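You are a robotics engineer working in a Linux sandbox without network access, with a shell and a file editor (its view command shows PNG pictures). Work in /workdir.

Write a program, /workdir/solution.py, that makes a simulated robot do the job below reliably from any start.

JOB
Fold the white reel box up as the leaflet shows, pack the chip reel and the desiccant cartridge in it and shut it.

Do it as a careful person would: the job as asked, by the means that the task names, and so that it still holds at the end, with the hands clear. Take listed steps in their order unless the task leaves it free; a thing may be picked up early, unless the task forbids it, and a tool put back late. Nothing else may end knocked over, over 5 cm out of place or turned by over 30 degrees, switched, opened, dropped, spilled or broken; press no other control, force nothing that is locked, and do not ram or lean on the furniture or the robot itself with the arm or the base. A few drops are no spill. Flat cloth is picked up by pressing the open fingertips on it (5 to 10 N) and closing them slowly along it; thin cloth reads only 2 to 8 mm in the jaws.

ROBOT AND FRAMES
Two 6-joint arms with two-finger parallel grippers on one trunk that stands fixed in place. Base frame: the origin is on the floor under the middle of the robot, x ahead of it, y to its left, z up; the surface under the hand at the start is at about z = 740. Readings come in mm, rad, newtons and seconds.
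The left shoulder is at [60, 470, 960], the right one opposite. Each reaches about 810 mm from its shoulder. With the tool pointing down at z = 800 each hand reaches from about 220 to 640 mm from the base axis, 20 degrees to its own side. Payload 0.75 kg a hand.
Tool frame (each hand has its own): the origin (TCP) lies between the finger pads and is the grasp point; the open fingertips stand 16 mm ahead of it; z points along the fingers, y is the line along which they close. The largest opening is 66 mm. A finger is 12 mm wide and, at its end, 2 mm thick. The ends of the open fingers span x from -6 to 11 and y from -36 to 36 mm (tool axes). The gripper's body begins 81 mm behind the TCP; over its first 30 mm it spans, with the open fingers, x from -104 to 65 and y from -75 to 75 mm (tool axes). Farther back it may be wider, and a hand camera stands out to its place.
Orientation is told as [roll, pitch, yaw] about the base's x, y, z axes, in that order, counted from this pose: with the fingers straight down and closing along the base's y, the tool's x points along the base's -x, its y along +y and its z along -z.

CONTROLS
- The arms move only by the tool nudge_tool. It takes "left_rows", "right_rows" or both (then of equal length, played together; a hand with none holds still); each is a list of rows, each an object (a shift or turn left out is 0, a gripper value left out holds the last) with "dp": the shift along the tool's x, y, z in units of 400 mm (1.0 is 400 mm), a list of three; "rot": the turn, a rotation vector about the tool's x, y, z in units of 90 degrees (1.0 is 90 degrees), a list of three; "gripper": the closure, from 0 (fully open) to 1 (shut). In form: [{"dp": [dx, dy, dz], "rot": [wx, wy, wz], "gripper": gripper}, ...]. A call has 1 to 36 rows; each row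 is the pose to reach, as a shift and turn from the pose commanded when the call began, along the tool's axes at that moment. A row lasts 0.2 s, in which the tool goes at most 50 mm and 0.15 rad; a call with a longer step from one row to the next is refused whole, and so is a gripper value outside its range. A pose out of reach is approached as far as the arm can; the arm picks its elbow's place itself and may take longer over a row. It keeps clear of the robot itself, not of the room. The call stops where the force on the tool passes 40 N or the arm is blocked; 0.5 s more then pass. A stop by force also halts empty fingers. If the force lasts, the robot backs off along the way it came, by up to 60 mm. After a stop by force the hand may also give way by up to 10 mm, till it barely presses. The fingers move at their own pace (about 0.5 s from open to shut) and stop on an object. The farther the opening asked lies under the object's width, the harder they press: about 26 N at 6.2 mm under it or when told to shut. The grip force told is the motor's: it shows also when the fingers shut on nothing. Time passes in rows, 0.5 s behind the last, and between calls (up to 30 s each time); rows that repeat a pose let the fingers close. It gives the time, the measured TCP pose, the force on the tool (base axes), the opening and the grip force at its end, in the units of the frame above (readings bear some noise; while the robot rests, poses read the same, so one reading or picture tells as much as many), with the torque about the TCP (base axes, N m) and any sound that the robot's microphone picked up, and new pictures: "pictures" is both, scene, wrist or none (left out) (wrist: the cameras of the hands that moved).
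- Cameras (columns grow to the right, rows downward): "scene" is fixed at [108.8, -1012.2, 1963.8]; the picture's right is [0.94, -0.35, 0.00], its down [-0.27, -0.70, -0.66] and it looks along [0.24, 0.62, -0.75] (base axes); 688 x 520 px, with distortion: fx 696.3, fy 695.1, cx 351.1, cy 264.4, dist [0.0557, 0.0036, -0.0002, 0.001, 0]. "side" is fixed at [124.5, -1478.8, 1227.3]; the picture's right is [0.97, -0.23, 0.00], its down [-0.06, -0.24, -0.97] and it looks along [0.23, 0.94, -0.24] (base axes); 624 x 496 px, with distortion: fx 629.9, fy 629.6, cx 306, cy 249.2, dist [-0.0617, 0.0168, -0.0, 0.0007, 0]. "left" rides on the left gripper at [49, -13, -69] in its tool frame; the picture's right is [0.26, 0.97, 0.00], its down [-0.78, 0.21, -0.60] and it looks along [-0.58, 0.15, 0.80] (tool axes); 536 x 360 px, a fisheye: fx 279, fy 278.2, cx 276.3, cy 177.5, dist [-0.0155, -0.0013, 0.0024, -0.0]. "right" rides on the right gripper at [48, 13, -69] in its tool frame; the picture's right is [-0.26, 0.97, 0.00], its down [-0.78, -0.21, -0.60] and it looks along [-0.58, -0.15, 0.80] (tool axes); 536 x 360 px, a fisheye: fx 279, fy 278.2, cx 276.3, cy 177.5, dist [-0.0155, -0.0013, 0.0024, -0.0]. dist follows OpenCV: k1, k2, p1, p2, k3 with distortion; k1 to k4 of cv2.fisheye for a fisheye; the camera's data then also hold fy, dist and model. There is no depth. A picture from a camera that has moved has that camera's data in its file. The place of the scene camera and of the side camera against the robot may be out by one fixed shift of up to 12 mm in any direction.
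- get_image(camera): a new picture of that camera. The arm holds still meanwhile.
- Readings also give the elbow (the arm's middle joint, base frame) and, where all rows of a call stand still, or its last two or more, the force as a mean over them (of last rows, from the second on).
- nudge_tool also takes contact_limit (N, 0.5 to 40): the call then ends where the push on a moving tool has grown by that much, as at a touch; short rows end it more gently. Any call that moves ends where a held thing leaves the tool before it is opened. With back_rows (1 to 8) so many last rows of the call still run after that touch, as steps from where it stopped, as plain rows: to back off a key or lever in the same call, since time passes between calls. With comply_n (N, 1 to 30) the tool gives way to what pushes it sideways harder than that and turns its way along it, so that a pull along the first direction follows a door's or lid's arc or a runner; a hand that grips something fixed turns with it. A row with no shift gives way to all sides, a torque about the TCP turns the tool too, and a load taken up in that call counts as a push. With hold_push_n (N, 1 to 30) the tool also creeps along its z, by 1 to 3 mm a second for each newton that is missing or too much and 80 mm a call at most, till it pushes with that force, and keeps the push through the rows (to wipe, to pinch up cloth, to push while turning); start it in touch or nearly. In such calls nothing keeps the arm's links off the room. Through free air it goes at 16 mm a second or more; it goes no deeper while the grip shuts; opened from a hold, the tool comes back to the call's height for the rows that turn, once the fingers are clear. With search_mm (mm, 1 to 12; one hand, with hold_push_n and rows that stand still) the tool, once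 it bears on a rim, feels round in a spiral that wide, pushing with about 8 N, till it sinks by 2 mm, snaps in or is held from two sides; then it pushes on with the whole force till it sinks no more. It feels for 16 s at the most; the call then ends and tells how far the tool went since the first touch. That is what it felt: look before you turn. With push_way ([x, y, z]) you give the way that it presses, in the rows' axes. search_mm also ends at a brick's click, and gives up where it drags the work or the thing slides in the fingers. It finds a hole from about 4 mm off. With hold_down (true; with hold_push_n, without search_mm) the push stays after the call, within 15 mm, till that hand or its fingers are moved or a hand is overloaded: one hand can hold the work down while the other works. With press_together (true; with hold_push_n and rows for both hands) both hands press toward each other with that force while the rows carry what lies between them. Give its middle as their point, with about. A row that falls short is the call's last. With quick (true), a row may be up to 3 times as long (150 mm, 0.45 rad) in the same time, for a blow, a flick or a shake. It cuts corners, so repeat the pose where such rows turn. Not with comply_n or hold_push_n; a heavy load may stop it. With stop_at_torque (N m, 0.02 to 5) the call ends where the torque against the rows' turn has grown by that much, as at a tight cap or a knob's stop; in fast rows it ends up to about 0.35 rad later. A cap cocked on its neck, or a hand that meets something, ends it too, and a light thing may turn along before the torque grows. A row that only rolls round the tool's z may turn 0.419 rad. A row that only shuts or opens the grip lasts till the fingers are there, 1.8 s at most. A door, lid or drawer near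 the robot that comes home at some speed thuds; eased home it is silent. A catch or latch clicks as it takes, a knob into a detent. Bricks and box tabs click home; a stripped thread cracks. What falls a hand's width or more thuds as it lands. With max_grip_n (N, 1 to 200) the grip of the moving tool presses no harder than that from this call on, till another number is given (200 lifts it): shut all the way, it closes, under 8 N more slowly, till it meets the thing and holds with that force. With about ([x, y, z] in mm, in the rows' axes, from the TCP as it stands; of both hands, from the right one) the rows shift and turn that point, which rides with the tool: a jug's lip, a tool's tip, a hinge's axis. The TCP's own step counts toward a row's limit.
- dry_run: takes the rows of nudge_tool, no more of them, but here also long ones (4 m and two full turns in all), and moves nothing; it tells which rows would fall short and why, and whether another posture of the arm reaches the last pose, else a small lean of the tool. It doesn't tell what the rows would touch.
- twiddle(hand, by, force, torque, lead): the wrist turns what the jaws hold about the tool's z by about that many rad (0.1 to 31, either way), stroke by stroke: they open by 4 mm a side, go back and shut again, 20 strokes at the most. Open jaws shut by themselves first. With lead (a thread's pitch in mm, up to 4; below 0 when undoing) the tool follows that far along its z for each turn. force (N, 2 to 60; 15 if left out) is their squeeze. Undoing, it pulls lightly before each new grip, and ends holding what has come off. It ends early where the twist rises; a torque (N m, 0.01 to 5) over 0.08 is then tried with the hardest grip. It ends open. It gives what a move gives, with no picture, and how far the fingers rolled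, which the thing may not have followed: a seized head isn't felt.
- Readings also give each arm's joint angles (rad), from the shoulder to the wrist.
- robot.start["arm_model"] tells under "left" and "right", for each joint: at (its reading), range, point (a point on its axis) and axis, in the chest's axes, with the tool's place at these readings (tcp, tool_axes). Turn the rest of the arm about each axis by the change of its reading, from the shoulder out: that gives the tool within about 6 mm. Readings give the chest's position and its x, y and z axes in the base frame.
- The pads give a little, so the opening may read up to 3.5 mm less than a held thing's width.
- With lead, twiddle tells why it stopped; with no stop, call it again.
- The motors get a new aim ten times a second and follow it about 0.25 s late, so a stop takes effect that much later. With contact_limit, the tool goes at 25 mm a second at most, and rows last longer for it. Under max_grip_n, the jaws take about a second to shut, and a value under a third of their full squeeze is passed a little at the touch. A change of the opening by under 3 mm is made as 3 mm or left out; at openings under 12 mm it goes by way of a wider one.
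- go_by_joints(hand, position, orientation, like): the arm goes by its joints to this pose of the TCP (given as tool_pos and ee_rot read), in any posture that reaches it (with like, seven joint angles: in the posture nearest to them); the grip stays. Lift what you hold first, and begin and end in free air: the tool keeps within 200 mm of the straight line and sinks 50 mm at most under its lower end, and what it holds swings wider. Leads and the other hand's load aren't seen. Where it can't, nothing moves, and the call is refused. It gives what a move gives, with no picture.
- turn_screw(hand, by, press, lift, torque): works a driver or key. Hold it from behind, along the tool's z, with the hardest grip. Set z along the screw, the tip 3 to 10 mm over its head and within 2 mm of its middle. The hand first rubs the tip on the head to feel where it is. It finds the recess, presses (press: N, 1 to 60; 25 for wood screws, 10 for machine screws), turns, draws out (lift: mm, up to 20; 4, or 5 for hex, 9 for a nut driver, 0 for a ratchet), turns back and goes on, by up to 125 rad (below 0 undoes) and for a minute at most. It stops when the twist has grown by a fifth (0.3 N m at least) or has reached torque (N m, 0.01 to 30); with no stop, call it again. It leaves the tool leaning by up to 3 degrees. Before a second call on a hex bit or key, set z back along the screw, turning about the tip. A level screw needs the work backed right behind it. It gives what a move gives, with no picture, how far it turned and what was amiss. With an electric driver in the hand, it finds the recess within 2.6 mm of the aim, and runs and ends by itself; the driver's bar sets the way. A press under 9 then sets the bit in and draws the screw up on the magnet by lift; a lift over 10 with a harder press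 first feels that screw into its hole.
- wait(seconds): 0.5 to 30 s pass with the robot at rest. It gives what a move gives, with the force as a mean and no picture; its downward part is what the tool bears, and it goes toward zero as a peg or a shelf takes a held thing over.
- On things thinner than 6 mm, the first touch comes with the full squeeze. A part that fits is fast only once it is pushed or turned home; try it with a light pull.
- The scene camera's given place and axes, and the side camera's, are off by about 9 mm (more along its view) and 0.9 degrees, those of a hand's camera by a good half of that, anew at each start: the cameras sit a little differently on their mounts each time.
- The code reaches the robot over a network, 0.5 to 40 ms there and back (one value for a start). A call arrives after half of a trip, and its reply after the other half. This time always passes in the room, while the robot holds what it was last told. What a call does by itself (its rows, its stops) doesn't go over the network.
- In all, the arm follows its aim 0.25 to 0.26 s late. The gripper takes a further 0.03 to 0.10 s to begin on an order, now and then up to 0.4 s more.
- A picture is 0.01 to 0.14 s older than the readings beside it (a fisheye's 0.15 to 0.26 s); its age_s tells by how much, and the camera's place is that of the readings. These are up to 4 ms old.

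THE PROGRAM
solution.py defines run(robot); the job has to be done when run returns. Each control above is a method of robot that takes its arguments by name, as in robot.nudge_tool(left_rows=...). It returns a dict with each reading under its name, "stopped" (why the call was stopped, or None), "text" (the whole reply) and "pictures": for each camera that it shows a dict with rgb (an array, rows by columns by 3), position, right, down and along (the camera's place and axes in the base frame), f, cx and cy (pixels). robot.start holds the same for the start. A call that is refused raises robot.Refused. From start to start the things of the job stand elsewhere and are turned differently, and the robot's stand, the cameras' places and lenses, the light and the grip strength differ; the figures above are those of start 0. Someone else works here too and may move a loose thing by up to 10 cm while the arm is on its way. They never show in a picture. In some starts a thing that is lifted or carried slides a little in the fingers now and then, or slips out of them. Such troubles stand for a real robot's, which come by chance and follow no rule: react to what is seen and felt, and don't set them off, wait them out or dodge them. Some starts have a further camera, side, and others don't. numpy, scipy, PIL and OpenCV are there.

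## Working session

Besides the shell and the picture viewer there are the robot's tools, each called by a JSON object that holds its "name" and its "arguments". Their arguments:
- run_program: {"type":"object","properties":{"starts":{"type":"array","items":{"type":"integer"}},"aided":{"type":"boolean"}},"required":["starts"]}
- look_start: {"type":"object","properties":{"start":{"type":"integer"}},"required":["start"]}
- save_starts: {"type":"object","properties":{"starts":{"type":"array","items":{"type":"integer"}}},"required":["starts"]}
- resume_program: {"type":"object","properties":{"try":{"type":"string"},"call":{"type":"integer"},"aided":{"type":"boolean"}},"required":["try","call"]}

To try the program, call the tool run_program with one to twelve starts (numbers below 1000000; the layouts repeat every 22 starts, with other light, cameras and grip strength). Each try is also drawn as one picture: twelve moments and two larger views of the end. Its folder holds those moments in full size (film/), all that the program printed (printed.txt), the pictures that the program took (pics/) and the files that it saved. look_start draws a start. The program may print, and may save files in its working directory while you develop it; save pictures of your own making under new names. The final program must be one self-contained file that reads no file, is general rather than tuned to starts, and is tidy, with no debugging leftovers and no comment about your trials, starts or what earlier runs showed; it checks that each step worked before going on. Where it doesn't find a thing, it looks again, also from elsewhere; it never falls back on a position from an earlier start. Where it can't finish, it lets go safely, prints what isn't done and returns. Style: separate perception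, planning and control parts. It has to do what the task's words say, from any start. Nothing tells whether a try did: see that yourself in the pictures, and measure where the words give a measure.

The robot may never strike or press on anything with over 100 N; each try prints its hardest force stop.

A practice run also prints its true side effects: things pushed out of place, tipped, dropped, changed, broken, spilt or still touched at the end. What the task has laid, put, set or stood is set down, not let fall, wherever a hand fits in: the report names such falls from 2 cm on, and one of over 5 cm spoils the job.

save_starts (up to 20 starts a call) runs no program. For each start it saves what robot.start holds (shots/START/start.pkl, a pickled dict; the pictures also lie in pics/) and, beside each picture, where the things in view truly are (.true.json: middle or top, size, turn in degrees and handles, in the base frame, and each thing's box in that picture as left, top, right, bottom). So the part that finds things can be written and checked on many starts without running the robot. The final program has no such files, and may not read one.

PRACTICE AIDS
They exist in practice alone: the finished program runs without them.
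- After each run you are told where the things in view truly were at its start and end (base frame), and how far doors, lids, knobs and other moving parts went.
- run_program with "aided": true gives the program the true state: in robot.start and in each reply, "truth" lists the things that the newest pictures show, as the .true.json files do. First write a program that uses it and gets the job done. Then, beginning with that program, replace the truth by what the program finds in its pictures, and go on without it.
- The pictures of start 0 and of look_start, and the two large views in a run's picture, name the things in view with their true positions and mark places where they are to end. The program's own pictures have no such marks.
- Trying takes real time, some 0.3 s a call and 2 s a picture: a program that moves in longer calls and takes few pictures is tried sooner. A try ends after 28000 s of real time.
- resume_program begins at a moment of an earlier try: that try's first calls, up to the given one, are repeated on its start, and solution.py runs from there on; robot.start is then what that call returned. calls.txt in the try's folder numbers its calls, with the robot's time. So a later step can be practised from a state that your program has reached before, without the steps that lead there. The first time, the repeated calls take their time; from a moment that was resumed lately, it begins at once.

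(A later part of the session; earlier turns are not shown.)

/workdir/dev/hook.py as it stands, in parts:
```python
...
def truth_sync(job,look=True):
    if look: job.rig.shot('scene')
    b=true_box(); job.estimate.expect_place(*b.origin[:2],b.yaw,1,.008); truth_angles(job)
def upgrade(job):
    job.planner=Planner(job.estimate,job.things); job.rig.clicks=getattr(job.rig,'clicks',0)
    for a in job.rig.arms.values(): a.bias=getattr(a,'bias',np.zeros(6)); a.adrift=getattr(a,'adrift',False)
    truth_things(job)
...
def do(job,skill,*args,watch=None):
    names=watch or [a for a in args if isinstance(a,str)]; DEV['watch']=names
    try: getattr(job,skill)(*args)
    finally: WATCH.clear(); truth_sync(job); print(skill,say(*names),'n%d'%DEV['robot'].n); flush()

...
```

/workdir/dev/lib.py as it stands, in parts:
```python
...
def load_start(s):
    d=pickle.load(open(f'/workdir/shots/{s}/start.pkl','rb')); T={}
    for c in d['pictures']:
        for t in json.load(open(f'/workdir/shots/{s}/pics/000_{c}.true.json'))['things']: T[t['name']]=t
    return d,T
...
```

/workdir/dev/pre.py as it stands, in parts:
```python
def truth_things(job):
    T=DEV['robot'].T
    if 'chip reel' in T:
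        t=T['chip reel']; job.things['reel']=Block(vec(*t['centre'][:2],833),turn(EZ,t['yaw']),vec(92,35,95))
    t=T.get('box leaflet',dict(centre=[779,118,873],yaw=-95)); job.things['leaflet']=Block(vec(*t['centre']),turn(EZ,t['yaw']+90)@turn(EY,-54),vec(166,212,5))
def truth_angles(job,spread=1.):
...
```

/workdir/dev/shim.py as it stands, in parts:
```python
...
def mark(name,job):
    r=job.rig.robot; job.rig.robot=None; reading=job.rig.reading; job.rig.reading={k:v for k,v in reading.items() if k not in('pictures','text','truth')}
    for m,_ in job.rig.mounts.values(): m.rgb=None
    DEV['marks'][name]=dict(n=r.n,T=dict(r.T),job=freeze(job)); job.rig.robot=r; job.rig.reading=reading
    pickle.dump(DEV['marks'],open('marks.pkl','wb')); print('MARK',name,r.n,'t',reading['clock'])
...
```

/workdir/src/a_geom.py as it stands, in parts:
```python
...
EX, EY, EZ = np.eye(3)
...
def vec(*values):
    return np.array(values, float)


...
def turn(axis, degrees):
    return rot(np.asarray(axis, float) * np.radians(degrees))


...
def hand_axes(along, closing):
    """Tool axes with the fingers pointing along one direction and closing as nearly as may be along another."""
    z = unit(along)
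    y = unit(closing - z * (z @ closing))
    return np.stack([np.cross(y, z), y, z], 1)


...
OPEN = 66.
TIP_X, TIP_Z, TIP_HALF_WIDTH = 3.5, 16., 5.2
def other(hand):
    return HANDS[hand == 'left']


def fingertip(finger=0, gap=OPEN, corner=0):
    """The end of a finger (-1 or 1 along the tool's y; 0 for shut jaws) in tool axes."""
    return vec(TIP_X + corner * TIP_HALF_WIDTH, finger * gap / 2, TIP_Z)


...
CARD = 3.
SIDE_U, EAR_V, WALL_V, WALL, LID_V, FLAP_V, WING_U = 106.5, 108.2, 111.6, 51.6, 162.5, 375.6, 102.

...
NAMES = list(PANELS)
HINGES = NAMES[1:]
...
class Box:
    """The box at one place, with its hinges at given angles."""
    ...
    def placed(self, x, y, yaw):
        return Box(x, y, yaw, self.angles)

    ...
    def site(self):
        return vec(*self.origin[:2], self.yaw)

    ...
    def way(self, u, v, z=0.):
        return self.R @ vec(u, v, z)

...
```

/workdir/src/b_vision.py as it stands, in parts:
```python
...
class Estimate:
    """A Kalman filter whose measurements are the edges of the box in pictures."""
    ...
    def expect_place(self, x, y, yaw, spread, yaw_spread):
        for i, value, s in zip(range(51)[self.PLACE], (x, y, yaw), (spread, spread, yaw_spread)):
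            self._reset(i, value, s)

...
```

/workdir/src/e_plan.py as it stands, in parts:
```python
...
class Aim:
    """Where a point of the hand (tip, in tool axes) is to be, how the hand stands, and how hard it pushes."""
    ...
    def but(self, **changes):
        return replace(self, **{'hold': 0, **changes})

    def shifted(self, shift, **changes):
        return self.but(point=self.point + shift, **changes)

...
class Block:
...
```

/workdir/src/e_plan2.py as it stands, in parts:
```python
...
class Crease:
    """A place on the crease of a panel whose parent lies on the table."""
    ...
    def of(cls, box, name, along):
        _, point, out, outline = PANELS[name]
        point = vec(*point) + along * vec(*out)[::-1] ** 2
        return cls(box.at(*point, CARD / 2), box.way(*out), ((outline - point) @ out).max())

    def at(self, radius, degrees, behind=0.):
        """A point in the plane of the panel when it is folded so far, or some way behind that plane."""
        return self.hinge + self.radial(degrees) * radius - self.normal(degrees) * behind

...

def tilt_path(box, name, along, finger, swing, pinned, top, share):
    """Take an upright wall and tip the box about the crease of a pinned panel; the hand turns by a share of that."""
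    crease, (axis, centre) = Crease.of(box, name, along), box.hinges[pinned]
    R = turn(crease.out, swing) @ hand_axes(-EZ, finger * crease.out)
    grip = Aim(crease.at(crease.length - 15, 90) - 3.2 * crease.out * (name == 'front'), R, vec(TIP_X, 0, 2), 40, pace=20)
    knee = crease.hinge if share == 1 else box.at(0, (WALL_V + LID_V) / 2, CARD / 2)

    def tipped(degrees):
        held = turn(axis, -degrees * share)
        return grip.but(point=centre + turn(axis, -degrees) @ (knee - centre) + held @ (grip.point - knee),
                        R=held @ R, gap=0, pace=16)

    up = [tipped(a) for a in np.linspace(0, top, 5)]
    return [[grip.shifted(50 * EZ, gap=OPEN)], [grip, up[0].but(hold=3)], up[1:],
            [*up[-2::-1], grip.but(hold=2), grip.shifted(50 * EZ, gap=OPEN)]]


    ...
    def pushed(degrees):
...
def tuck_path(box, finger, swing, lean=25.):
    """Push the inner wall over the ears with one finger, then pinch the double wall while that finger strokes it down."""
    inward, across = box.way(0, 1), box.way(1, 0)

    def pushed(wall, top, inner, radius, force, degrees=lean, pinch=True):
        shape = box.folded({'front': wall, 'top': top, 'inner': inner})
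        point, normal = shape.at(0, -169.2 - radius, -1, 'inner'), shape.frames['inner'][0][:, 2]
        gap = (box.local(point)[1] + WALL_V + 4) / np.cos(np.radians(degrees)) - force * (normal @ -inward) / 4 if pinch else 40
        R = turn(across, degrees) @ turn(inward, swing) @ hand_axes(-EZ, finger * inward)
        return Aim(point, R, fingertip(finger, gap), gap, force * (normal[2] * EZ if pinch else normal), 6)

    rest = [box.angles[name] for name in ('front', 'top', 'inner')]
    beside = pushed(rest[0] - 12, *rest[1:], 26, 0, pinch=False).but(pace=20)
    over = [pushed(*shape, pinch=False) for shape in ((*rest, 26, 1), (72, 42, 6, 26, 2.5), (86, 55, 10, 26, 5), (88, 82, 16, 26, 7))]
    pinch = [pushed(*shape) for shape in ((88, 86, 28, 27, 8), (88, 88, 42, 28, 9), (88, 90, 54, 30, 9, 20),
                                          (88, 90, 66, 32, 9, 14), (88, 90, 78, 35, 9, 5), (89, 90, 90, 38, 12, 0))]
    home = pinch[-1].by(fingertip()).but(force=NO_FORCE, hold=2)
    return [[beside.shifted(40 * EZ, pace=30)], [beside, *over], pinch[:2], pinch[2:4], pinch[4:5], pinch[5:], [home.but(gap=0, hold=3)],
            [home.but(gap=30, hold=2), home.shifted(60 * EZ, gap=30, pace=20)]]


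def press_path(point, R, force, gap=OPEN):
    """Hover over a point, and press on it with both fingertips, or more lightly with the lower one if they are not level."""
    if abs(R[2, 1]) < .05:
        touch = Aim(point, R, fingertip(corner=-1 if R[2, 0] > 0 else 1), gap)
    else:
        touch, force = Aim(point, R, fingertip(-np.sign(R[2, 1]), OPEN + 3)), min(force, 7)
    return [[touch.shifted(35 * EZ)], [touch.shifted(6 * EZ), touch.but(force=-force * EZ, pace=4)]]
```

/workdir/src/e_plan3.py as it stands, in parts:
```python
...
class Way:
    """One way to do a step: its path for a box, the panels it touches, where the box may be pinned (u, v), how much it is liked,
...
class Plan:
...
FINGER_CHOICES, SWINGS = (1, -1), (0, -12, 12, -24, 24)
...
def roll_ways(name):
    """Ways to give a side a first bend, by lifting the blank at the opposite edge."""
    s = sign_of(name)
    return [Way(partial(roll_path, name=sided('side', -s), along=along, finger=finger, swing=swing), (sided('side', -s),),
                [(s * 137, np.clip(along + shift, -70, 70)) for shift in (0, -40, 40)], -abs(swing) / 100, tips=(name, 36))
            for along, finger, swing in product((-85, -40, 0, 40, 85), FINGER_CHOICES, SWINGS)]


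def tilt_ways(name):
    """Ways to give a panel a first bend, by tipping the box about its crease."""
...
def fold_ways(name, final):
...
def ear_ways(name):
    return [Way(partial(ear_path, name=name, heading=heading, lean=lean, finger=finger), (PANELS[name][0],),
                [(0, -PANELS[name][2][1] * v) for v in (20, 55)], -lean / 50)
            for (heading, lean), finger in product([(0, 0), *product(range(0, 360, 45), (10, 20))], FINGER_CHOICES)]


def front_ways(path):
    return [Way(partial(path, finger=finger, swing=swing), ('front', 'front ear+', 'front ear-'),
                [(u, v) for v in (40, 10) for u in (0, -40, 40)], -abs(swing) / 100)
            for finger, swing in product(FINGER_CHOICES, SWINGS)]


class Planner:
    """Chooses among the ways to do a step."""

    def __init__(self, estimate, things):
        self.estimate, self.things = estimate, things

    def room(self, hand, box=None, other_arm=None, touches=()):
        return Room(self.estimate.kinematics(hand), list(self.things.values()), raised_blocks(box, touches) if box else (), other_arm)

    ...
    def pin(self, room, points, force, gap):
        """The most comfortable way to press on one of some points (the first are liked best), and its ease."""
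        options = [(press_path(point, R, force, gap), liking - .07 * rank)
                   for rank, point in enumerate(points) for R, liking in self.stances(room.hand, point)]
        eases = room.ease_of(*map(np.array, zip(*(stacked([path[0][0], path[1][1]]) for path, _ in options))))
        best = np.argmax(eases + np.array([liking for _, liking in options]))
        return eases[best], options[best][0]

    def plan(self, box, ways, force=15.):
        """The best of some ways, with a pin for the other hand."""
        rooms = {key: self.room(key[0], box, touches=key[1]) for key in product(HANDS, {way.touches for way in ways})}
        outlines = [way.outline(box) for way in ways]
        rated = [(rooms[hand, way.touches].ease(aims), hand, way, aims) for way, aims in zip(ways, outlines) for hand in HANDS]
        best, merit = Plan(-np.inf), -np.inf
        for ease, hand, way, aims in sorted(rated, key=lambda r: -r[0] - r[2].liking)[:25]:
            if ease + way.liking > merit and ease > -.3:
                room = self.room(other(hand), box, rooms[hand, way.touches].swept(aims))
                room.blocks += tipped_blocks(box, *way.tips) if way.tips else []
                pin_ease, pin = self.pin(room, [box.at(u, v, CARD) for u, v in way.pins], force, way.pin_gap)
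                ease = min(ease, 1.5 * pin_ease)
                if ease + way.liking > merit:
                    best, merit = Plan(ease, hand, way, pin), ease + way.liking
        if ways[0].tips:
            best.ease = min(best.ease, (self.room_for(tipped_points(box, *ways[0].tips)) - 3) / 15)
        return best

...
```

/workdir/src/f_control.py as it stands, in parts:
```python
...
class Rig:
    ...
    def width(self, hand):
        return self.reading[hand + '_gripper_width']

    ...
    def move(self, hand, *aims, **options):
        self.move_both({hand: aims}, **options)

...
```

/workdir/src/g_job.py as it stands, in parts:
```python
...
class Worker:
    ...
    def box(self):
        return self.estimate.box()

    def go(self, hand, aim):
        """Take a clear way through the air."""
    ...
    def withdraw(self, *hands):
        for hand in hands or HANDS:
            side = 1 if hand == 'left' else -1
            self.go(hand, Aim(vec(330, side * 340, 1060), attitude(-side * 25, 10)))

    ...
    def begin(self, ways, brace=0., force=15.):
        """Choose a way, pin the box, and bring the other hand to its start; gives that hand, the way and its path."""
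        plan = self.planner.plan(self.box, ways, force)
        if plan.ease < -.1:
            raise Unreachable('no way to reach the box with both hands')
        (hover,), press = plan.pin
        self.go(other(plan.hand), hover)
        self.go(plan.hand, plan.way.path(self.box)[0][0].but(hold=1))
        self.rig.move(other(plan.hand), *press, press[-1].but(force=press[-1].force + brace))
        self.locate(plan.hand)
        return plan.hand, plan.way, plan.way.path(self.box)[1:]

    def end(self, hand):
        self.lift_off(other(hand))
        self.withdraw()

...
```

{"name": "resume_program", "arguments": {"try": "052_start17", "call": 185, "aided": true}}

```text
start 17: the program ran to its end; ended at 501 s after 24 calls; force stops 0; side effects: none; picture: runs/057_start17/film.png
truly, at the start (base frame, mm): white reel box middle [413.0, 61.0, 741.0], turned -21.0 degrees; chip reel middle [626.0, -257.0, 835.0], turned 32.0 degrees; white reel box inside top [414.0, 63.0, 743.0], turned -21.0 degrees; desiccant cartridge middle [373.0, 518.0, 748.0], turned 145.0 degrees; white reel box left back ear middle [339.0, 236.0, 741.0], turned to 0.0 degrees (shut 90.0, open 0.0); white reel box back wall middle [462.0, 189.0, 741.0], turned to -0.0 degrees (shut 90.0, open 0.0); white reel box left side middle [290.0, 108.0, 741.0], turned to 0.0 degrees (shut 90.0, open 0.0); white reel box left lid wing middle [396.0, 360.0, 741.0], turned to 0.0 degrees (shut 90.0, open 0.0); white reel box lid middle [509.0, 312.0, 741.0], turned to 0.0 degrees (shut 90.0, open 0.0); white reel box right back ear middle [585.0, 142.0, 741.0], turned to 0.0 degrees (shut 90.0, open 0.0); white reel box right side middle [537.0, 14.0, 741.0], turned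 to 0.0 degrees (shut 90.0, open 0.0); white reel box left front ear middle [241.0, -20.0, 741.0], turned to -0.0 degrees (shut 90.0, open 0.0); white reel box right lid wing middle [625.0, 272.0, 741.0], turned to 0.0 degrees (shut 90.0, open 0.0); white reel box front wall middle [364.0, -67.0, 741.0], turned to -0.0 degrees (shut 90.0, open 0.0); white reel box lid flap middle [555.0, 432.0, 741.0], turned to 0.0 degrees (shut 90.0, open 0.0); white reel box wall top middle [354.0, -94.0, 741.0], turned to -0.0 degrees (shut 90.0, open 0.0)
truly, at the end (base frame, mm): white reel box middle [414.0, 51.0, 742.0], turned -24.0 degrees; chip reel middle [626.0, -257.0, 835.0], turned 32.0 degrees; white reel box inside top [414.0, 53.0, 743.0], turned -24.0 degrees; desiccant cartridge middle [373.0, 518.0, 748.0], turned 145.0 degrees; white reel box left lid wing middle [414.0, 350.0, 742.0], turned to 1.3 degrees (shut 90.0, open 0.0); white reel box left back ear middle [388.0, 185.0, 767.0], turned to 82.5 degrees (shut 90.0, open 0.0); white reel box lid middle [524.0, 297.0, 742.0], turned to -0.0 degrees (shut 90.0, open 0.0); white reel box left side middle [317.0, 95.0, 767.0], turned to 90.0 degrees (shut 90.0, open 0.0); white reel box back wall middle [470.0, 176.0, 742.0], turned to 0.0 degrees (shut 90.0, open 0.0); white reel box wall top middle [369.0, -48.0, 793.0], turned to 81.6 degrees (shut 90.0, open 0.0); white reel box lid flap middle [576.0, 413.0, 742.0], turned to 0.3 degrees (shut 90.0, open 0.0); white reel box right back ear middle [530.0, 120.0, 766.0], turned to 84.9 degrees (shut 90.0, open 0.0); white reel box front wall middle [368.0, -51.0, 767.0], turned to 89.5 degrees (shut 90.0, open 0.0); white reel box inner wall middle [371.0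, -44.0, 768.0], turned to 97.5 degrees (shut 90.0, open 0.0); reel holder middle [624.0, -258.0, 761.0], turned -58.0 degrees
truly, parts that move: white reel box left back ear turns from 90 (shut) to 0 (open) degrees: 0 at the start, 0 to 82.6 on the way, 82.5 at the end; white reel box back wall turns from 90 (shut) to 0 (open) degrees: -0 at the start, -0 to 0.1 on the way, 0 at the end; white reel box left side turns from 90 (shut) to 0 (open) degrees: 0 at the start, 0 to 90 on the way, 90 at the end; white reel box left lid wing turns from 90 (shut) to 0 (open) degrees: 0 at the start, 0 to 1.3 on the way, 1.3 at the end; white reel box lid turns from 90 (shut) to 0 (open) degrees: 0 at the start, 0 to 0 on the way, -0 at the end; white reel box right back ear turns from 90 (shut) to 0 (open) degrees: 0 at the start, 0 to 85 on the way, 84.9 at the end; white reel box right side turns from 90 (shut) to 0 (open) degrees: 0 at the start, 0 to 91.5 on the way, 91.4 at the end; white reel box left front ear turns from 90 (shut) to 0 (open) degrees: -0 at the start, -0 to -0 on the way, -0 at the end
first 88.8 79.0 89.1 tab 10.79 g 18.3 17.3 0 [   2. -104.   11.] [418.0, 56.0, 741.0]
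out 89.9 70.9 109.2 tab -0.45 g 8.4 21.9 0 [   2. -110.   11.] [418.0, 56.0, 741.0]
7N 89.9 71.1 109.0 tab -0.44 g 8.8 7.9 0 [   1. -111.   12.] [418.0, 55.0, 742.0]
w 89.9 71.2 108.9 tab -0.44 g 8.8 8.5 0 [   1. -111.   12.] [417.0, 54.0, 742.0]
one 89.7 76.9 103.4 tab -0.45 g 16.6 3.8 0 [   2. -110.   12.] [416.0, 52.0, 741.0]
d4 89.6 80.3 100.1 tab -0.46 g 16.8 3.8 2 [   2. -110.    9.] [416.0, 52.0, 741.0]
d8 89.6 80.3 100.1 tab -0.46 g 17.2 5.7 2 [   2. -110.    6.] [416.0, 52.0, 741.0]
shut 90.2 80.3 100.2 tab -0.56 g 8.4 23.1 2 [   1. -117.    6.] [414.0, 50.0, 741.0]
end 89.5 81.6 97.5 tab 0.77 g 30.4 0.0 2 [  1. -98.  91.] [414.0, 50.0, 741.0]
[414 51 y-24 front=89.5 top=81.6 inner=97.5]
MARK tucked 209 t 501.4
```

```bash
cd /workdir && grep -i "click" runs/057_start17/texts.txt | cut -c1-200; python3 - <<'E'
from PIL import Image
import glob
f=sorted(glob.glob('runs/057_start17/pics/*.png')); print(f[-6:])
im=Image.open(f[-1]); print(im.size)
im.crop((180,140,460,380)).resize((840,720),Image.LANCZOS).save('v/a.png')
E
```

```text
heard: click, click
['runs/057_start17/pics/241_right.png', 'runs/057_start17/pics/243_right.png', 'runs/057_start17/pics/245_right.png', 'runs/057_start17/pics/247_right.png', 'runs/057_start17/pics/250_right.png', 'runs/057_start17/pics/254_scene.png']
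(688, 520)
```

View /workdir/v/a.png

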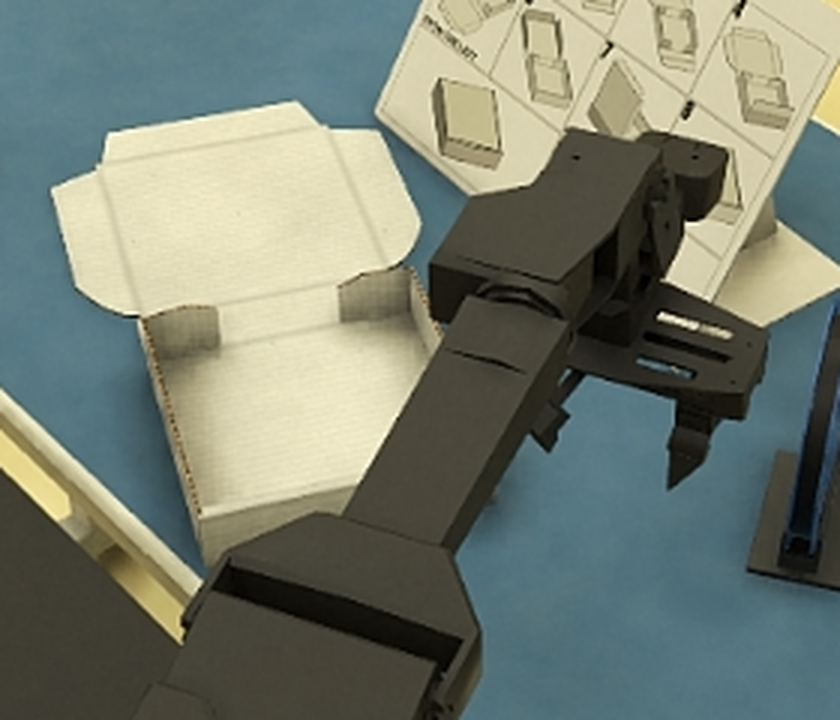

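```bash
cd /workdir && python3 - <<'E'
p='src/e_plan2.py'; s=open(p).read()
a=s.index("    pinch = [pushed(*shape) for shape in ((88, 86"); b=s.index("def press_path")
s=s[:a]+'''    pinch = [pushed(*shape) for shape in ((88, 86, 28, 27, 8), (88, 88, 42, 28, 9), (88, 90, 54, 30, 9, 20), (88, 90, 62, 32, 9, 14))]
    R = turn(inward, swing) @ hand_axes(-EZ, finger * inward)

    def astride(gap, height, **more):
        return Aim(box.at(0, -WALL_V - CARD / 2 + max(gap, 9.5) / 2, height), R, fingertip(), gap, pace=6, **more)

    def stroked(gap, height, out, down, hold):
        return Aim(box.at(0, -INNER_FACE, height), R, fingertip(finger, gap), gap, -out * inward - down * EZ, 6, hold)

    return [[beside.shifted(40 * EZ, pace=30)], [beside, *over, *pinch, astride(34, 24), astride(34, 7, hold=2), astride(22, 7, hold=2)],
            [astride(0, 7, hold=4)], [stroked(9, 10, 7, 0, 1), stroked(15, 10, 7, 0, 4), stroked(15, 8, 7, 4, 2), stroked(15, 6, 8, 7, 2)],
            [astride(30, 9, hold=3), astride(30, 90).but(pace=20)]]


def carry_path(box, name, along, finger, swing, site):
    """Take an upright wall and slide the box to another site."""
    grips = [wall_grip(box.placed(*between), name, along, finger, swing) for between in np.linspace(box.site, site, 7)]
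    return [[grips[0].shifted(50 * EZ, gap=OPEN)], [grips[0], grips[0].but(gap=0, hold=3)],
            [*(grip.shifted(2 * EZ, gap=0, pace=16) for grip in grips), grips[-1].but(gap=0, hold=1)],
            [grips[-1].but(hold=2), grips[-1].shifted(50 * EZ, gap=OPEN)]]


'''+s[b:]
s=s.replace('''    """Push the inner wall over the ears with one finger, then pinch the double wall while that finger strokes it down."""''','''    """Push the inner wall over the ears, pinch the double wall low down so that the tabs scrape over the floor,
    then stroke the inner wall down with one finger till they drop into their slots."""''')
s=s.replace('''def tilt_path(''','''def wall_grip(box, name, along, finger, swing):
    crease = Crease.of(box, name, along)
    R = turn(crease.out, swing) @ hand_axes(-EZ, finger * crease.out)
    return Aim(crease.at(crease.length - 15, 90) - 3.2 * crease.out * (name == 'front'), R, vec(TIP_X, 0, 2), 40, pace=20)


def tilt_path(''')
s=s.replace('''    R = turn(crease.out, swing) @ hand_axes(-EZ, finger * crease.out)
    grip = Aim(crease.at(crease.length - 15, 90) - 3.2 * crease.out * (name == 'front'), R, vec(TIP_X, 0, 2), 40, pace=20)
    knee''','''    grip = wall_grip(box, name, along, finger, swing)
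    knee''').replace("R=held @ R, gap=0","R=held @ grip.R, gap=0")
open(p,'w').write(s)
p='src/a_geom.py'; s=open(p).read()
s=s.replace("SIDE_U, EAR_V,","INNER_FACE = 103.6\nSIDE_U, EAR_V,",1)
open(p,'w').write(s)
p='src/e_plan3.py'; s=open(p).read()
s=s.replace('''class Planner:''','''def carry_ways(site):
    return [Way(partial(carry_path, name=wall, along=along, finger=finger, swing=swing, site=site), NAMES[1:], [], -abs(swing) / 200)
            for wall, along, finger, swing in product(('side+', 'side-'), (-50, 0, 60), FINGER_CHOICES, (0, -20, 20, -40, 40))]


class Planner:''')
s=s.replace('''            if ease + way.liking > merit and ease > -.3:
''','''            if ease + way.liking > merit and not way.pins:
                best, merit = Plan(ease, hand, way), ease + way.liking
            elif ease + way.liking > merit and ease > -.3:
''').replace("NAMES[1:], [], -abs","tuple(HINGES), [], -abs")
open(p,'w').write(s)
p='src/g_job.py'; s=open(p).read()
s=s.replace('''        (hover,), press = plan.pin
        self.go(other(plan.hand), hover)
        self.go(plan.hand, plan.way.path(self.box)[0][0].but(hold=1))
        self.rig.move(other(plan.hand), *press, press[-1].but(force=press[-1].force + brace))
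''','''        if plan.pin:
            self.go(other(plan.hand), plan.pin[0][0])
        self.go(plan.hand, plan.way.path(self.box)[0][0].but(hold=1))
        if plan.pin:
            press = plan.pin[1]
            self.rig.move(other(plan.hand), *press, press[-1].but(force=press[-1].force + brace))
''')
s+='''
    def tuck(self):
        hand, _, (over, (pinch,), stroke, leave) = self.begin(front_ways(tuck_path), 3 * self.box.way(0, 1))
        clicks = self.rig.clicks
        self.rig.move(hand, *over, pinch)
        for force in (5, 8, 11):
            if self.rig.width(hand) > 11:
                self.rig.move(hand, pinch.but(force=force * self.box.way(0, -1), hold=3))
        self.rig.move(hand, *stroke)
        self.rig.move(hand, *leave)
        self.end(hand)
        return self.rig.clicks - clicks

    def carry(self, site):
        hand, _, stages = self.begin(carry_ways(site))
        self.rig.move(hand, *sum(stages, []))
        self.estimate.expect_place(*site, 6, .04)
        self.withdraw(hand)
'''
open(p,'w').write(s)
E
cat dev/lib.py | head -30; cat dev/d1.py | head -40
```

```text
import pickle,json,time,sys,glob,os
for f in sorted(glob.glob('/workdir/src/[a-y]_*.py')): exec(compile(open(f).read(),f,'exec'))
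np.set_printoptions(precision=1,suppress=True,linewidth=200)
def load_start(s):
    d=pickle.load(open(f'/workdir/shots/{s}/start.pkl','rb')); T={}
    for c in d['pictures']:
        for t in json.load(open(f'/workdir/shots/{s}/pics/000_{c}.true.json'))['things']: T[t['name']]=t
    return d,T
def overlay(est,shot,scale=1.5,x=None):
    cam,_=est.camera(shot,x); e=Edges(est.box(x),cam); off,found,cov=e.measure(cam,shot.tones,3); im=cv2.resize(cam.rgb[...,::-1],None,fx=scale,fy=scale)
    for p,o,f,c in zip(e.uv,off,found,cov): cv2.circle(im,tuple(int(v) for v in (p+.5)*scale),1+int(scale>1.6),(128,128,128) if c else (0,200,0) if f and abs(o)<1.5 else (0,0,255) if f else (255,0,255),-1)
    return im
def sheet(ims,cols,name='a'):
    H=max(i.shape[0] for i in ims); W=max(i.shape[1] for i in ims); S=np.zeros((H*-(-len(ims)//cols),W*cols,3),np.uint8)
    for k,i in enumerate(ims): S[k//cols*H:k//cols*H+i.shape[0],k%cols*W:k%cols*W+i.shape[1]]=i
    cv2.imwrite(f'/workdir/v/{name}.png',S)
def load_rec(run):
    S,L=pickle.load(open(f'/workdir/runs/{run}/rec.pkl','rb')); out=[]
    for s in S:
        cam=object.__new__(Camera); cam.__dict__.update(s['cam']); cam.rgb=cv2.imdecode(s['cam']['rgb'],1)
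        est=Estimate(); est.x,est.P=s['x'].copy(),s['P'].copy(); s['est']=est; s['shot']=Shot(s['source'],cam,s['q']); out.append(s)
    return out
def trial(robot,job):
    upgrade(job); rig=job.rig; rng=np.random.default_rng(1); out=[]
    def rows(h,poses):
        o=Posture(h,rig.arms[h].command)
        return [{'dp':((p-o.p)@o.R/400).tolist(),'rot':(rotvec(o.R.T@R)/(np.pi/2)).tolist()} for p,R in poses]
    def stance(h,p):
        while True:
            a=np.degrees(np.arctan2(*(p-SHOULDER[h])[1::-1])); R=attitude(a+rng.uniform(-60,60),rng.uniform(0,40),rng.choice([0,90,180,270])+rng.uniform(-25,25))
            if inverse(h,p,R)[1]>.15: return R
    for i in range(150):
        if i<100:
            p=vec(rng.uniform(330,480),rng.uniform(-80,80),rng.uniform(770,820)); Rl=stance('left',p); d=unit(vec(rng.uniform(-1,1),-1,rng.uniform(0,.5))); Rr=stance('right',p+d*100)
            P={'left':[(p,Rl)]*36,'right':[(p+d*s,Rr) for s in np.linspace(260,15,36)]}
        else:
            h='left'; p=vec(330,rng.uniform(-80,300),rng.uniform(745,830)); R=stance(h,p); P={h:[(p+EX*s,R) for s in np.linspace(70,-140,36)]}
        try: r=robot.dry_run(**{h+'_rows':rows(h,v) for h,v in P.items()}); out.append((P,r['text']))
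        except robot.Refused as e: out.append((P,'REFUSED '+str(e)))
    pickle.dump(out,open('dry.pkl','wb')); print(out[0][1][:600]); print(out[-1][1][:600])
```

```bash
cd /workdir && cat > dev/grid.py <<'E'
import os; os.environ['OMP_NUM_THREADS']=os.environ['OPENBLAS_NUM_THREADS']='1'
exec(open('/workdir/dev/lib.py').read())
S={'side+':90,'side-':90}; EA={n:85 for n in HINGES if 'ear' in n}; TR={**S,**EA,'front':90,'top':85,'inner':95}; WG={**TR,'wing+':85,'wing-':85}
STEPS={'roll+':({},lambda:roll_ways('side+')),'roll-':({},lambda:roll_ways('side-')),'fold+':({'side+':9},lambda:fold_ways('side+',148)),'fold-':({'side-':9},lambda:fold_ways('side-',148)),
'tilt+':({'side-':90},lambda:tilt_ways('side+')),'tilt-':({'side+':90},lambda:tilt_ways('side-')),
'be+':(S,lambda:ear_ways('back ear+')),'be-':(S,lambda:ear_ways('back ear-')),'fe+':(S,lambda:ear_ways('front ear+')),'fe-':(S,lambda:ear_ways('front ear-')),
'tiltF':({**S,**EA},lambda:tilt_ways('front')),'curl':({**S,**EA,'front':9},lambda:front_ways(curl_path)),'tuck':({**S,**EA,'front':48,'top':38,'inner':2},lambda:front_ways(tuck_path)),
'tiltW+':(TR,lambda:tilt_ways('wing+')),'tiltW-':(TR,lambda:tilt_ways('wing-')),'foldW+':({**TR,'wing+':9},lambda:fold_ways('wing+',140)),'foldW-':({**TR,'wing-':9},lambda:fold_ways('wing-',140)),
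'tiltL':(WG,lambda:tilt_ways('flap')),'foldL':({**WG,'flap':9},lambda:fold_ways('flap',155))}
def ev(a):
    site,names,things=a; pl=Planner(Estimate(),things)
    return {n:pl.plan(Box(site[0],site[1],np.radians(site[2]),STEPS[n][0]),STEPS[n][1]()).ease for n in names}
if __name__=='__main__':
    from multiprocessing import Pool
    names=sys.argv[2].split(',') if sys.argv[2]!='all' else list(STEPS); sites=list(product(*eval(sys.argv[3]))); t=time.time()
    with Pool(2) as p: R=p.map(ev,[(s,names,{}) for s in sites],1)
    pickle.dump(dict(zip(sites,R)),open(f'/workdir/v/{sys.argv[1]}.pkl','wb')); print('%.0f s'%(time.time()-t),names)
    for s,r in sorted(zip(sites,R),key=lambda a:-min(a[1].values()))[:14]: print(s,' '.join('%5.2f'%max(v,-9) for v in r.values()))
E
python3 dev/grid.py lid tiltW+,tiltW-,foldW+,foldW-,tiltL,foldL "(340,380,420),(-240,-180,-120,-60),(-30,-15,0,15)"
```

```text
59 s ['tiltW+', 'tiltW-', 'foldW+', 'foldW-', 'tiltL', 'foldL']
(420, -180, 0)  0.42  0.59  0.61  0.40  0.65  0.73
(420, -120, 0)  0.34  0.59  0.67  0.40  0.38  0.31
(340, -240, -15)  0.11  0.57  0.39  0.72  0.52  0.58
(340, -120, -15)  0.24  0.47  0.08  0.26  0.38  0.71
(420, -240, 0)  0.40  0.54  0.05  0.66  0.73  0.60
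(340, -60, -15)  0.04  0.40  0.27 -0.16  0.08 -0.07
(420, -60, 0)  0.52  0.25  0.21 -0.18  0.26 -0.31
(380, -60, -15)  0.70  0.47 -0.26 -0.18  0.36 -0.40
(340, -180, -30) -0.45 -0.04 -0.02  0.51  0.43  0.67
(340, -240, -30) -0.94 -0.04  0.43  0.90  0.65  0.67
(380, -240, -30) -1.50  0.64 -0.08  0.70  0.39  0.68
(340, -240, 0) -9.00 -0.47  0.90 -9.00  0.66  0.68
(340, -240, 15) -1.50 -0.52  0.62 -9.00 -0.86  0.51
(340, -180, -15)  0.24  0.57 -9.00  0.55  0.51  0.68
```

```bash
cd /workdir && cat > dev/x1.py <<'E'
def trial(robot,job):
    upgrade(job); truth_sync(job); W=['front','top','inner']
    do(job,'carry',vec(420,-150,0),watch=W); mark('carried',job)
    for n in ('wing+','wing-'):
        do(job,'tilt',n,watch=[n,'lid','back']); do(job,'fold',n,140,10,watch=[n,'lid','back']); mark(n,job)
    do(job,'tilt','flap',watch=['flap','lid','back']); mark('flap0',job); do(job,'fold','flap',160,20,watch=['flap','lid','back']); mark('flap',job)
E
dev/mk "pre hook x1" 057_start17 tucked
```

```text
call 209
```

{"name": "resume_program", "arguments": {"try": "057_start17", "call": 209, "aided": true}}

```text
start 17: the program ran to its end; ended at 517 s after 7 calls; force stops 0; side effects: none; picture: runs/058_start17/film.png
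truly, at the start (base frame, mm): white reel box middle [413.0, 61.0, 741.0], turned -21.0 degrees; chip reel middle [626.0, -257.0, 835.0], turned 32.0 degrees; white reel box inside top [414.0, 63.0, 743.0], turned -21.0 degrees; desiccant cartridge middle [373.0, 518.0, 748.0], turned 145.0 degrees; white reel box left back ear middle [339.0, 236.0, 741.0], turned to 0.0 degrees (shut 90.0, open 0.0); white reel box back wall middle [462.0, 189.0, 741.0], turned to -0.0 degrees (shut 90.0, open 0.0); white reel box left side middle [290.0, 108.0, 741.0], turned to 0.0 degrees (shut 90.0, open 0.0); white reel box left lid wing middle [396.0, 360.0, 741.0], turned to 0.0 degrees (shut 90.0, open 0.0); white reel box lid middle [509.0, 312.0, 741.0], turned to 0.0 degrees (shut 90.0, open 0.0); white reel box right back ear middle [585.0, 142.0, 741.0], turned to 0.0 degrees (shut 90.0, open 0.0); white reel box right side middle [537.0, 14.0, 741.0], turned to 0.0 degrees (shut 90.0, open 0.0); white reel box left front ear middle [241.0, -20.0, 741.0], turned to -0.0 degrees (shut 90.0, open 0.0); white reel box right lid wing middle [625.0, 272.0, 741.0], turned to 0.0 degrees (shut 90.0, open 0.0); white reel box front wall middle [364.0, -67.0, 741.0], turned to -0.0 degrees (shut 90.0, open 0.0); white reel box lid flap middle [555.0, 432.0, 741.0], turned to 0.0 degrees (shut 90.0, open 0.0); white reel box wall top middle [354.0, -94.0, 741.0], turned to -0.0 degrees (shut 90.0, open 0.0)
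truly, at the end (base frame, mm): white reel box middle [420.0, -152.0, 742.0], turned -1.0 degrees; chip reel middle [626.0, -257.0, 835.0], turned 32.0 degrees; white reel box inside top [420.0, -150.0, 743.0], turned -1.0 degrees; desiccant cartridge middle [373.0, 518.0, 748.0], turned 145.0 degrees; white reel box wall top middle [419.0, -260.0, 793.0], turned to 81.7 degrees (shut 90.0, open 0.0); white reel box front wall middle [419.0, -263.0, 767.0], turned to 89.5 degrees (shut 90.0, open 0.0); white reel box inner wall middle [419.0, -256.0, 768.0], turned to 97.4 degrees (shut 90.0, open 0.0); white reel box lid flap middle [424.0, 245.0, 742.0], turned to 0.3 degrees (shut 90.0, open 0.0); white reel box left side middle [313.0, -151.0, 767.0], turned to 89.7 degrees (shut 90.0, open 0.0); white reel box left lid wing middle [300.0, 122.0, 742.0], turned to 1.3 degrees (shut 90.0, open 0.0); white reel box lid middle [422.0, 118.0, 741.0], turned to 0.0 degrees (shut 90.0, open 0.0); white reel box right side middle [526.0, -153.0, 767.0], turned to 91.4 degrees (shut 90.0, open 0.0); white reel box left back ear middle [343.0, -39.0, 767.0], turned to 82.5 degrees (shut 90.0, open 0.0); reel holder middle [624.0, -258.0, 761.0], turned -58.0 degrees; white reel box right lid wing middle [545.0, 120.0, 742.0], turned to 1.2 degrees (shut 90.0, open 0.0)
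truly, parts that move: white reel box left back ear turns from 90 (shut) to 0 (open) degrees: 0 at the start, 0 to 82.6 on the way, 82.5 at the end; white reel box back wall turns from 90 (shut) to 0 (open) degrees: -0 at the start, -0 to 0.1 on the way, -0 at the end; white reel box left side turns from 90 (shut) to 0 (open) degrees: 0 at the start, 0 to 90 on the way, 89.7 at the end; white reel box left lid wing turns from 90 (shut) to 0 (open) degrees: 0 at the start, 0 to 1.3 on the way, 1.3 at the end; white reel box lid turns from 90 (shut) to 0 (open) degrees: 0 at the start, 0 to 0 on the way, 0 at the end; white reel box right back ear turns from 90 (shut) to 0 (open) degrees: 0 at the start, 0 to 85 on the way, 84.9 at the end; white reel box right side turns from 90 (shut) to 0 (open) degrees: 0 at the start, 0 to 91.5 on the way, 91.4 at the end; white reel box left front ear turns from 90 (shut) to 0 (open) degrees: -0 at the start, -0 to 89.6 on the way, 89.6 at the end
carry [420 -152 y-1 front=89.5 top=81.7 inner=97.4] n215
   0.62 right nside- a-50 f1 s0 s[ 420. -150.    0.] | (0,-0,0)90/82/97
MARK carried 215 t 516.3
tilt [420 -152 y-1 wing+=1.2 lid=0.0 back=-0.0?] n216
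   -0.73 right nside- a60 f1 s-15
begin:1479 < tilt:1541 < do:1721 < trial:1733 <run_path>.Unreachable: no way to reach the box with both hands
```

```bash
cd /workdir && python3 - <<'E'
s=open('dev/grid.py').read()
s=s.replace("[(s,names,{}) for s in sites]","[(s,names,things) for s in sites]").replace("    with Pool(2)","    things=layout(int(sys.argv[4])) if len(sys.argv)>4 else {}\n    with Pool(2)")
s=s.replace("def ev(a):","""def layout(n):
    _,T=load_start(n); th={}; t=T['chip reel']; th['reel']=Block(vec(*t['centre'][:2],833),turn(EZ,t['yaw']),vec(92,35,95))
    t=T.get('box leaflet',dict(centre=[779,118,873],yaw=-95)); th['leaflet']=Block(vec(*t['centre']),turn(EZ,t['yaw']+90)@turn(EY,-54),vec(166,212,5)); return th
def ev(a):""")
open('dev/grid.py','w').write(s)
exec(open('dev/lib.py').read())
for n in range(22):
    _,T=load_start(n); print(n,[(k[:6],[int(v) for v in T[k]['centre'][:2]],int(T[k]['yaw'])) for k in ('white reel box','chip reel','box leaflet') if k in T])
print(set(k for n in range(22) for k in load_start(n)[1] if 'white' not in k))
E
python3 dev/grid.py lid17 tiltW+,tiltW-,foldW+,foldW-,tiltL,foldL "(360,380,400),(-180,-140,-100),(-16,-8,0)" 17 | head -9
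```

```text
0 [('white ', [437, -51], 13), ('chip r', [527, -387], 13)]
1 [('white ', [397, -148], 12), ('chip r', [391, -429], 30)]
2 [('white ', [436, 159], 26), ('chip r', [405, -290], 1)]
3 [('white ', [465, -149], 11), ('chip r', [525, -423], -7)]
4 [('white ', [366, -94], -5), ('chip r', [580, -347], 1), ('box le', [707, 17], -90)]
5 [('white ', [474, -44], 18), ('chip r', [617, -295], 28)]
6 [('white ', [459, -12], -5), ('chip r', [393, -392], -12)]
7 [('white ', [426, -142], -9), ('chip r', [424, -453], -19)]
8 [('white ', [475, -7], 14), ('chip r', [599, -306], 37)]
9 [('white ', [416, -117], 10), ('chip r', [535, -374], 15), ('box le', [729, 8], -98)]
10 [('white ', [459, -57], 27), ('chip r', [416, -447], -31)]
11 [('white ', [442, 88], -2), ('chip r', [514, -313], 13)]
12 [('white ', [364, 3], 21), ('chip r', [539, -321], 21)]
13 [('white ', [427, 291], 146), ('chip r', [529, -282], -10)]
14 [('white ', [421, -126], 24), ('chip r', [582, -443], 31)]
15 [('white ', [472, -77], 16), ('chip r', [573, -429], -14)]
16 [('white ', [474, -109], 36), ('chip r', [688, -412], -32)]
17 [('white ', [413, 61], -21), ('chip r', [626, -257], 32)]
18 [('white ', [375, -74], 16), ('chip r', [496, -401], -27)]
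19 [('white ', [406, -68], 6), ('chip r', [649, -297], -12)]
20 [('white ', [391, -140], 5), ('chip r', [471, -445], 2)]
21 [('white ', [413, 59], -3), ('chip r', [475, -314], 34), ('box le', [778, 120], -81)]
{'chip reel', 'box leaflet', 'desiccant cartridge', 'reel holder'}
34 s ['tiltW+', 'tiltW-', 'foldW+', 'foldW-', 'tiltL', 'foldL']
(380, -140, -8)  0.67  0.60  0.41  0.34  0.32  0.71
(360, -180, -8)  0.30  0.62  0.48  0.30  0.55  0.50
(380, -180, -8)  0.27  0.71  0.11  0.40  0.53  0.55
(380, -100, -8)  0.67  0.55  0.31  0.11  0.45  0.26
(400, -140, -8)  0.27  0.67  0.06  0.45  0.30  0.69
(360, -140, -8)  0.44  0.62  0.32  0.05  0.48  0.61
(400, -140, 0)  0.53  0.53  0.82 -0.01  0.36  0.69
(400, -100, 0)  0.31  0.58  0.68 -0.01  0.41  0.35
```

```bash
cd /workdir && sed -i "s/vec(420,-150,0)/vec(380,-140,np.radians(-8))/" dev/x1.py && dev/mk "pre hook x1" 058_start17 carried
```

```text
call 215
```

{"name": "resume_program", "arguments": {"try": "058_start17", "call": 215, "aided": true}}

```text
start 17: the program ran to its end; ended at 730 s after 76 calls; force stops 0; side effects: none; picture: runs/059_start17/film.png
truly, at the start (base frame, mm): white reel box middle [413.0, 61.0, 741.0], turned -21.0 degrees; chip reel middle [626.0, -257.0, 835.0], turned 32.0 degrees; white reel box inside top [414.0, 63.0, 743.0], turned -21.0 degrees; desiccant cartridge middle [373.0, 518.0, 748.0], turned 145.0 degrees; white reel box left back ear middle [339.0, 236.0, 741.0], turned to 0.0 degrees (shut 90.0, open 0.0); white reel box back wall middle [462.0, 189.0, 741.0], turned to -0.0 degrees (shut 90.0, open 0.0); white reel box left side middle [290.0, 108.0, 741.0], turned to 0.0 degrees (shut 90.0, open 0.0); white reel box left lid wing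 middle [396.0, 360.0, 741.0], turned to 0.0 degrees (shut 90.0, open 0.0); white reel box lid middle [509.0, 312.0, 741.0], turned to 0.0 degrees (shut 90.0, open 0.0); white reel box right back ear middle [585.0, 142.0, 741.0], turned to 0.0 degrees (shut 90.0, open 0.0); white reel box right side middle [537.0, 14.0, 741.0], turned to 0.0 degrees (shut 90.0, open 0.0); white reel box left front ear middle [241.0, -20.0, 741.0], turned to -0.0 degrees (shut 90.0, open 0.0); white reel box right lid wing middle [625.0, 272.0, 741.0], turned to 0.0 degrees (shut 90.0, open 0.0); white reel box front wall middle [364.0, -67.0, 741.0], turned to -0.0 degrees (shut 90.0, open 0.0); white reel box lid flap middle [555.0, 432.0, 741.0], turned to 0.0 degrees (shut 90.0, open 0.0); white reel box wall top middle [354.0, -94.0, 741.0], turned to -0.0 degrees (shut 90.0, open 0.0)
truly, at the end (base frame, mm): white reel box middle [378.0, -149.0, 742.0], turned -7.0 degrees; chip reel middle [626.0, -257.0, 835.0], turned 32.0 degrees; white reel box inside top [379.0, -147.0, 743.0], turned -7.0 degrees; desiccant cartridge middle [373.0, 518.0, 748.0], turned 145.0 degrees; white reel box wall top middle [365.0, -256.0, 793.0], turned to 81.6 degrees (shut 90.0, open 0.0); white reel box front wall middle [364.0, -259.0, 767.0], turned to 89.5 degrees (shut 90.0, open 0.0); white reel box inner wall middle [365.0, -252.0, 768.0], turned to 97.5 degrees (shut 90.0, open 0.0); white reel box lid flap middle [425.0, 219.0, 762.0], turned to 103.6 degrees (shut 90.0, open 0.0); white reel box left lid wing middle [310.0, 135.0, 762.0], turned to 85.9 degrees (shut 90.0, open 0.0); white reel box left side middle [273.0, -135.0, 767.0], turned to 90.3 degrees (shut 90.0, open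 0.0); white reel box right side middle [483.0, -162.0, 767.0], turned to 91.5 degrees (shut 90.0, open 0.0); white reel box lid middle [412.0, 119.0, 741.0], turned to 0.0 degrees (shut 90.0, open 0.0); white reel box right lid wing middle [512.0, 109.0, 762.0], turned to 94.8 degrees (shut 90.0, open 0.0); white reel box left back ear middle [315.0, -27.0, 767.0], turned to 82.2 degrees (shut 90.0, open 0.0); white reel box right back ear middle [469.0, -48.0, 766.0], turned to 84.6 degrees (shut 90.0, open 0.0); reel holder middle [624.0, -258.0, 761.0], turned -58.0 degrees
truly, parts that move: white reel box left back ear turns from 90 (shut) to 0 (open) degrees: 0 at the start, 0 to 82.5 on the way, 82.2 at the end; white reel box back wall turns from 90 (shut) to 0 (open) degrees: -0 at the start, -6.2 to 0.4 on the way, -0 at the end; white reel box left side turns from 90 (shut) to 0 (open) degrees: 0 at the start, 0 to 90.8 on the way, 90.3 at the end; white reel box left lid wing turns from 90 (shut) to 0 (open) degrees: 0 at the start, 0 to 144.7 on the way, 85.9 at the end; white reel box lid turns from 90 (shut) to 0 (open) degrees: 0 at the start, -2.2 to 1.8 on the way, 0 at the end; white reel box right back ear turns from 90 (shut) to 0 (open) degrees: 0 at the start, 0 to 84.9 on the way, 84.6 at the end; white reel box right side turns from 90 (shut) to 0 (open) degrees: 0 at the start, 0 to 91.5 on the way, 91.5 at the end; white reel box left front ear turns from 90 (shut) to 0 (open) degrees: -0 at the start, -0 to 89.8 on the way, 89.6 at the end
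carry [381 -138 y-8 front=89.5 top=81.7 inner=97.4] n221
   1.00 right nside- a60 f1 s0 s[ 380.  -140.    -0.1] | (-0,0,2)90/82/97
MARK carried 221 t 528.2
tilt [381 -138 y-8 wing+=10.5 lid=0.2 back=-0.2?] n232
   0.70 right nside- a-20 f1 s0 | (-1,2,-1)-0/-0/0 | (-1,2,-2)40/2/-1 t43 | (0,1,1)2/0/-0 t2
fold [381 -144 y-8 wing+=94.8 lid=0.1 back=-0.1?] n244
   0.38 left nwing+ a330 f-1 s-12 l8 | (-10,-2,1)107/0/-0 | (-12,-2,-8)159/0/-0 | w159/0/-0 | (0,1,4)95/0/-0
MARK wing+ 244 t 590.8
tilt [381 -144 y-8 wing-=9.1 lid=0.1 back=-0.2?] n255
   0.61 right nside+ a-20 f-1 s0 | (-0,-1,-1)-0/0/-0 | (3,-2,-1)39/2/-2 t43 | (1,-0,1)1/0/-0 t1
fold [377 -148 y-8 wing-=85.9 lid=0.0 back=-0.0?] n267
   0.08 left nwing- a280 f1 s0 l14 | (1,-4,-1)96/0/-0 | (0,-4,-2)142/0/-0 | w145/0/-0 | (-0,-1,1)86/0/-0
MARK wing- 267 t 652.9
tilt [378 -148 y-7 flap=8.1 lid=-0.5 back=0.4?] n278
   0.36 right nfront a0 f1 s0 | (-1,-1,-1)-0/0/-0 g8 | (2,-6,-0)37/-2/-6 t29 g9 | (2,0,2)0/-0/0
MARK flap0 278 t 685.0
fold [378 -149 y-7 flap=103.6 lid=0.0 back=-0.0?] n291
   0.62 left nflap a0 f1 s0 l14 | (3,-6,3)102/0/-0 | (-2,-5,-3)143/0/-0 | (-7,-1,-7)171/0/-0 | w172/0/-0 | (1,0,1)104/0/-0
MARK flap 291 t 729.8
```

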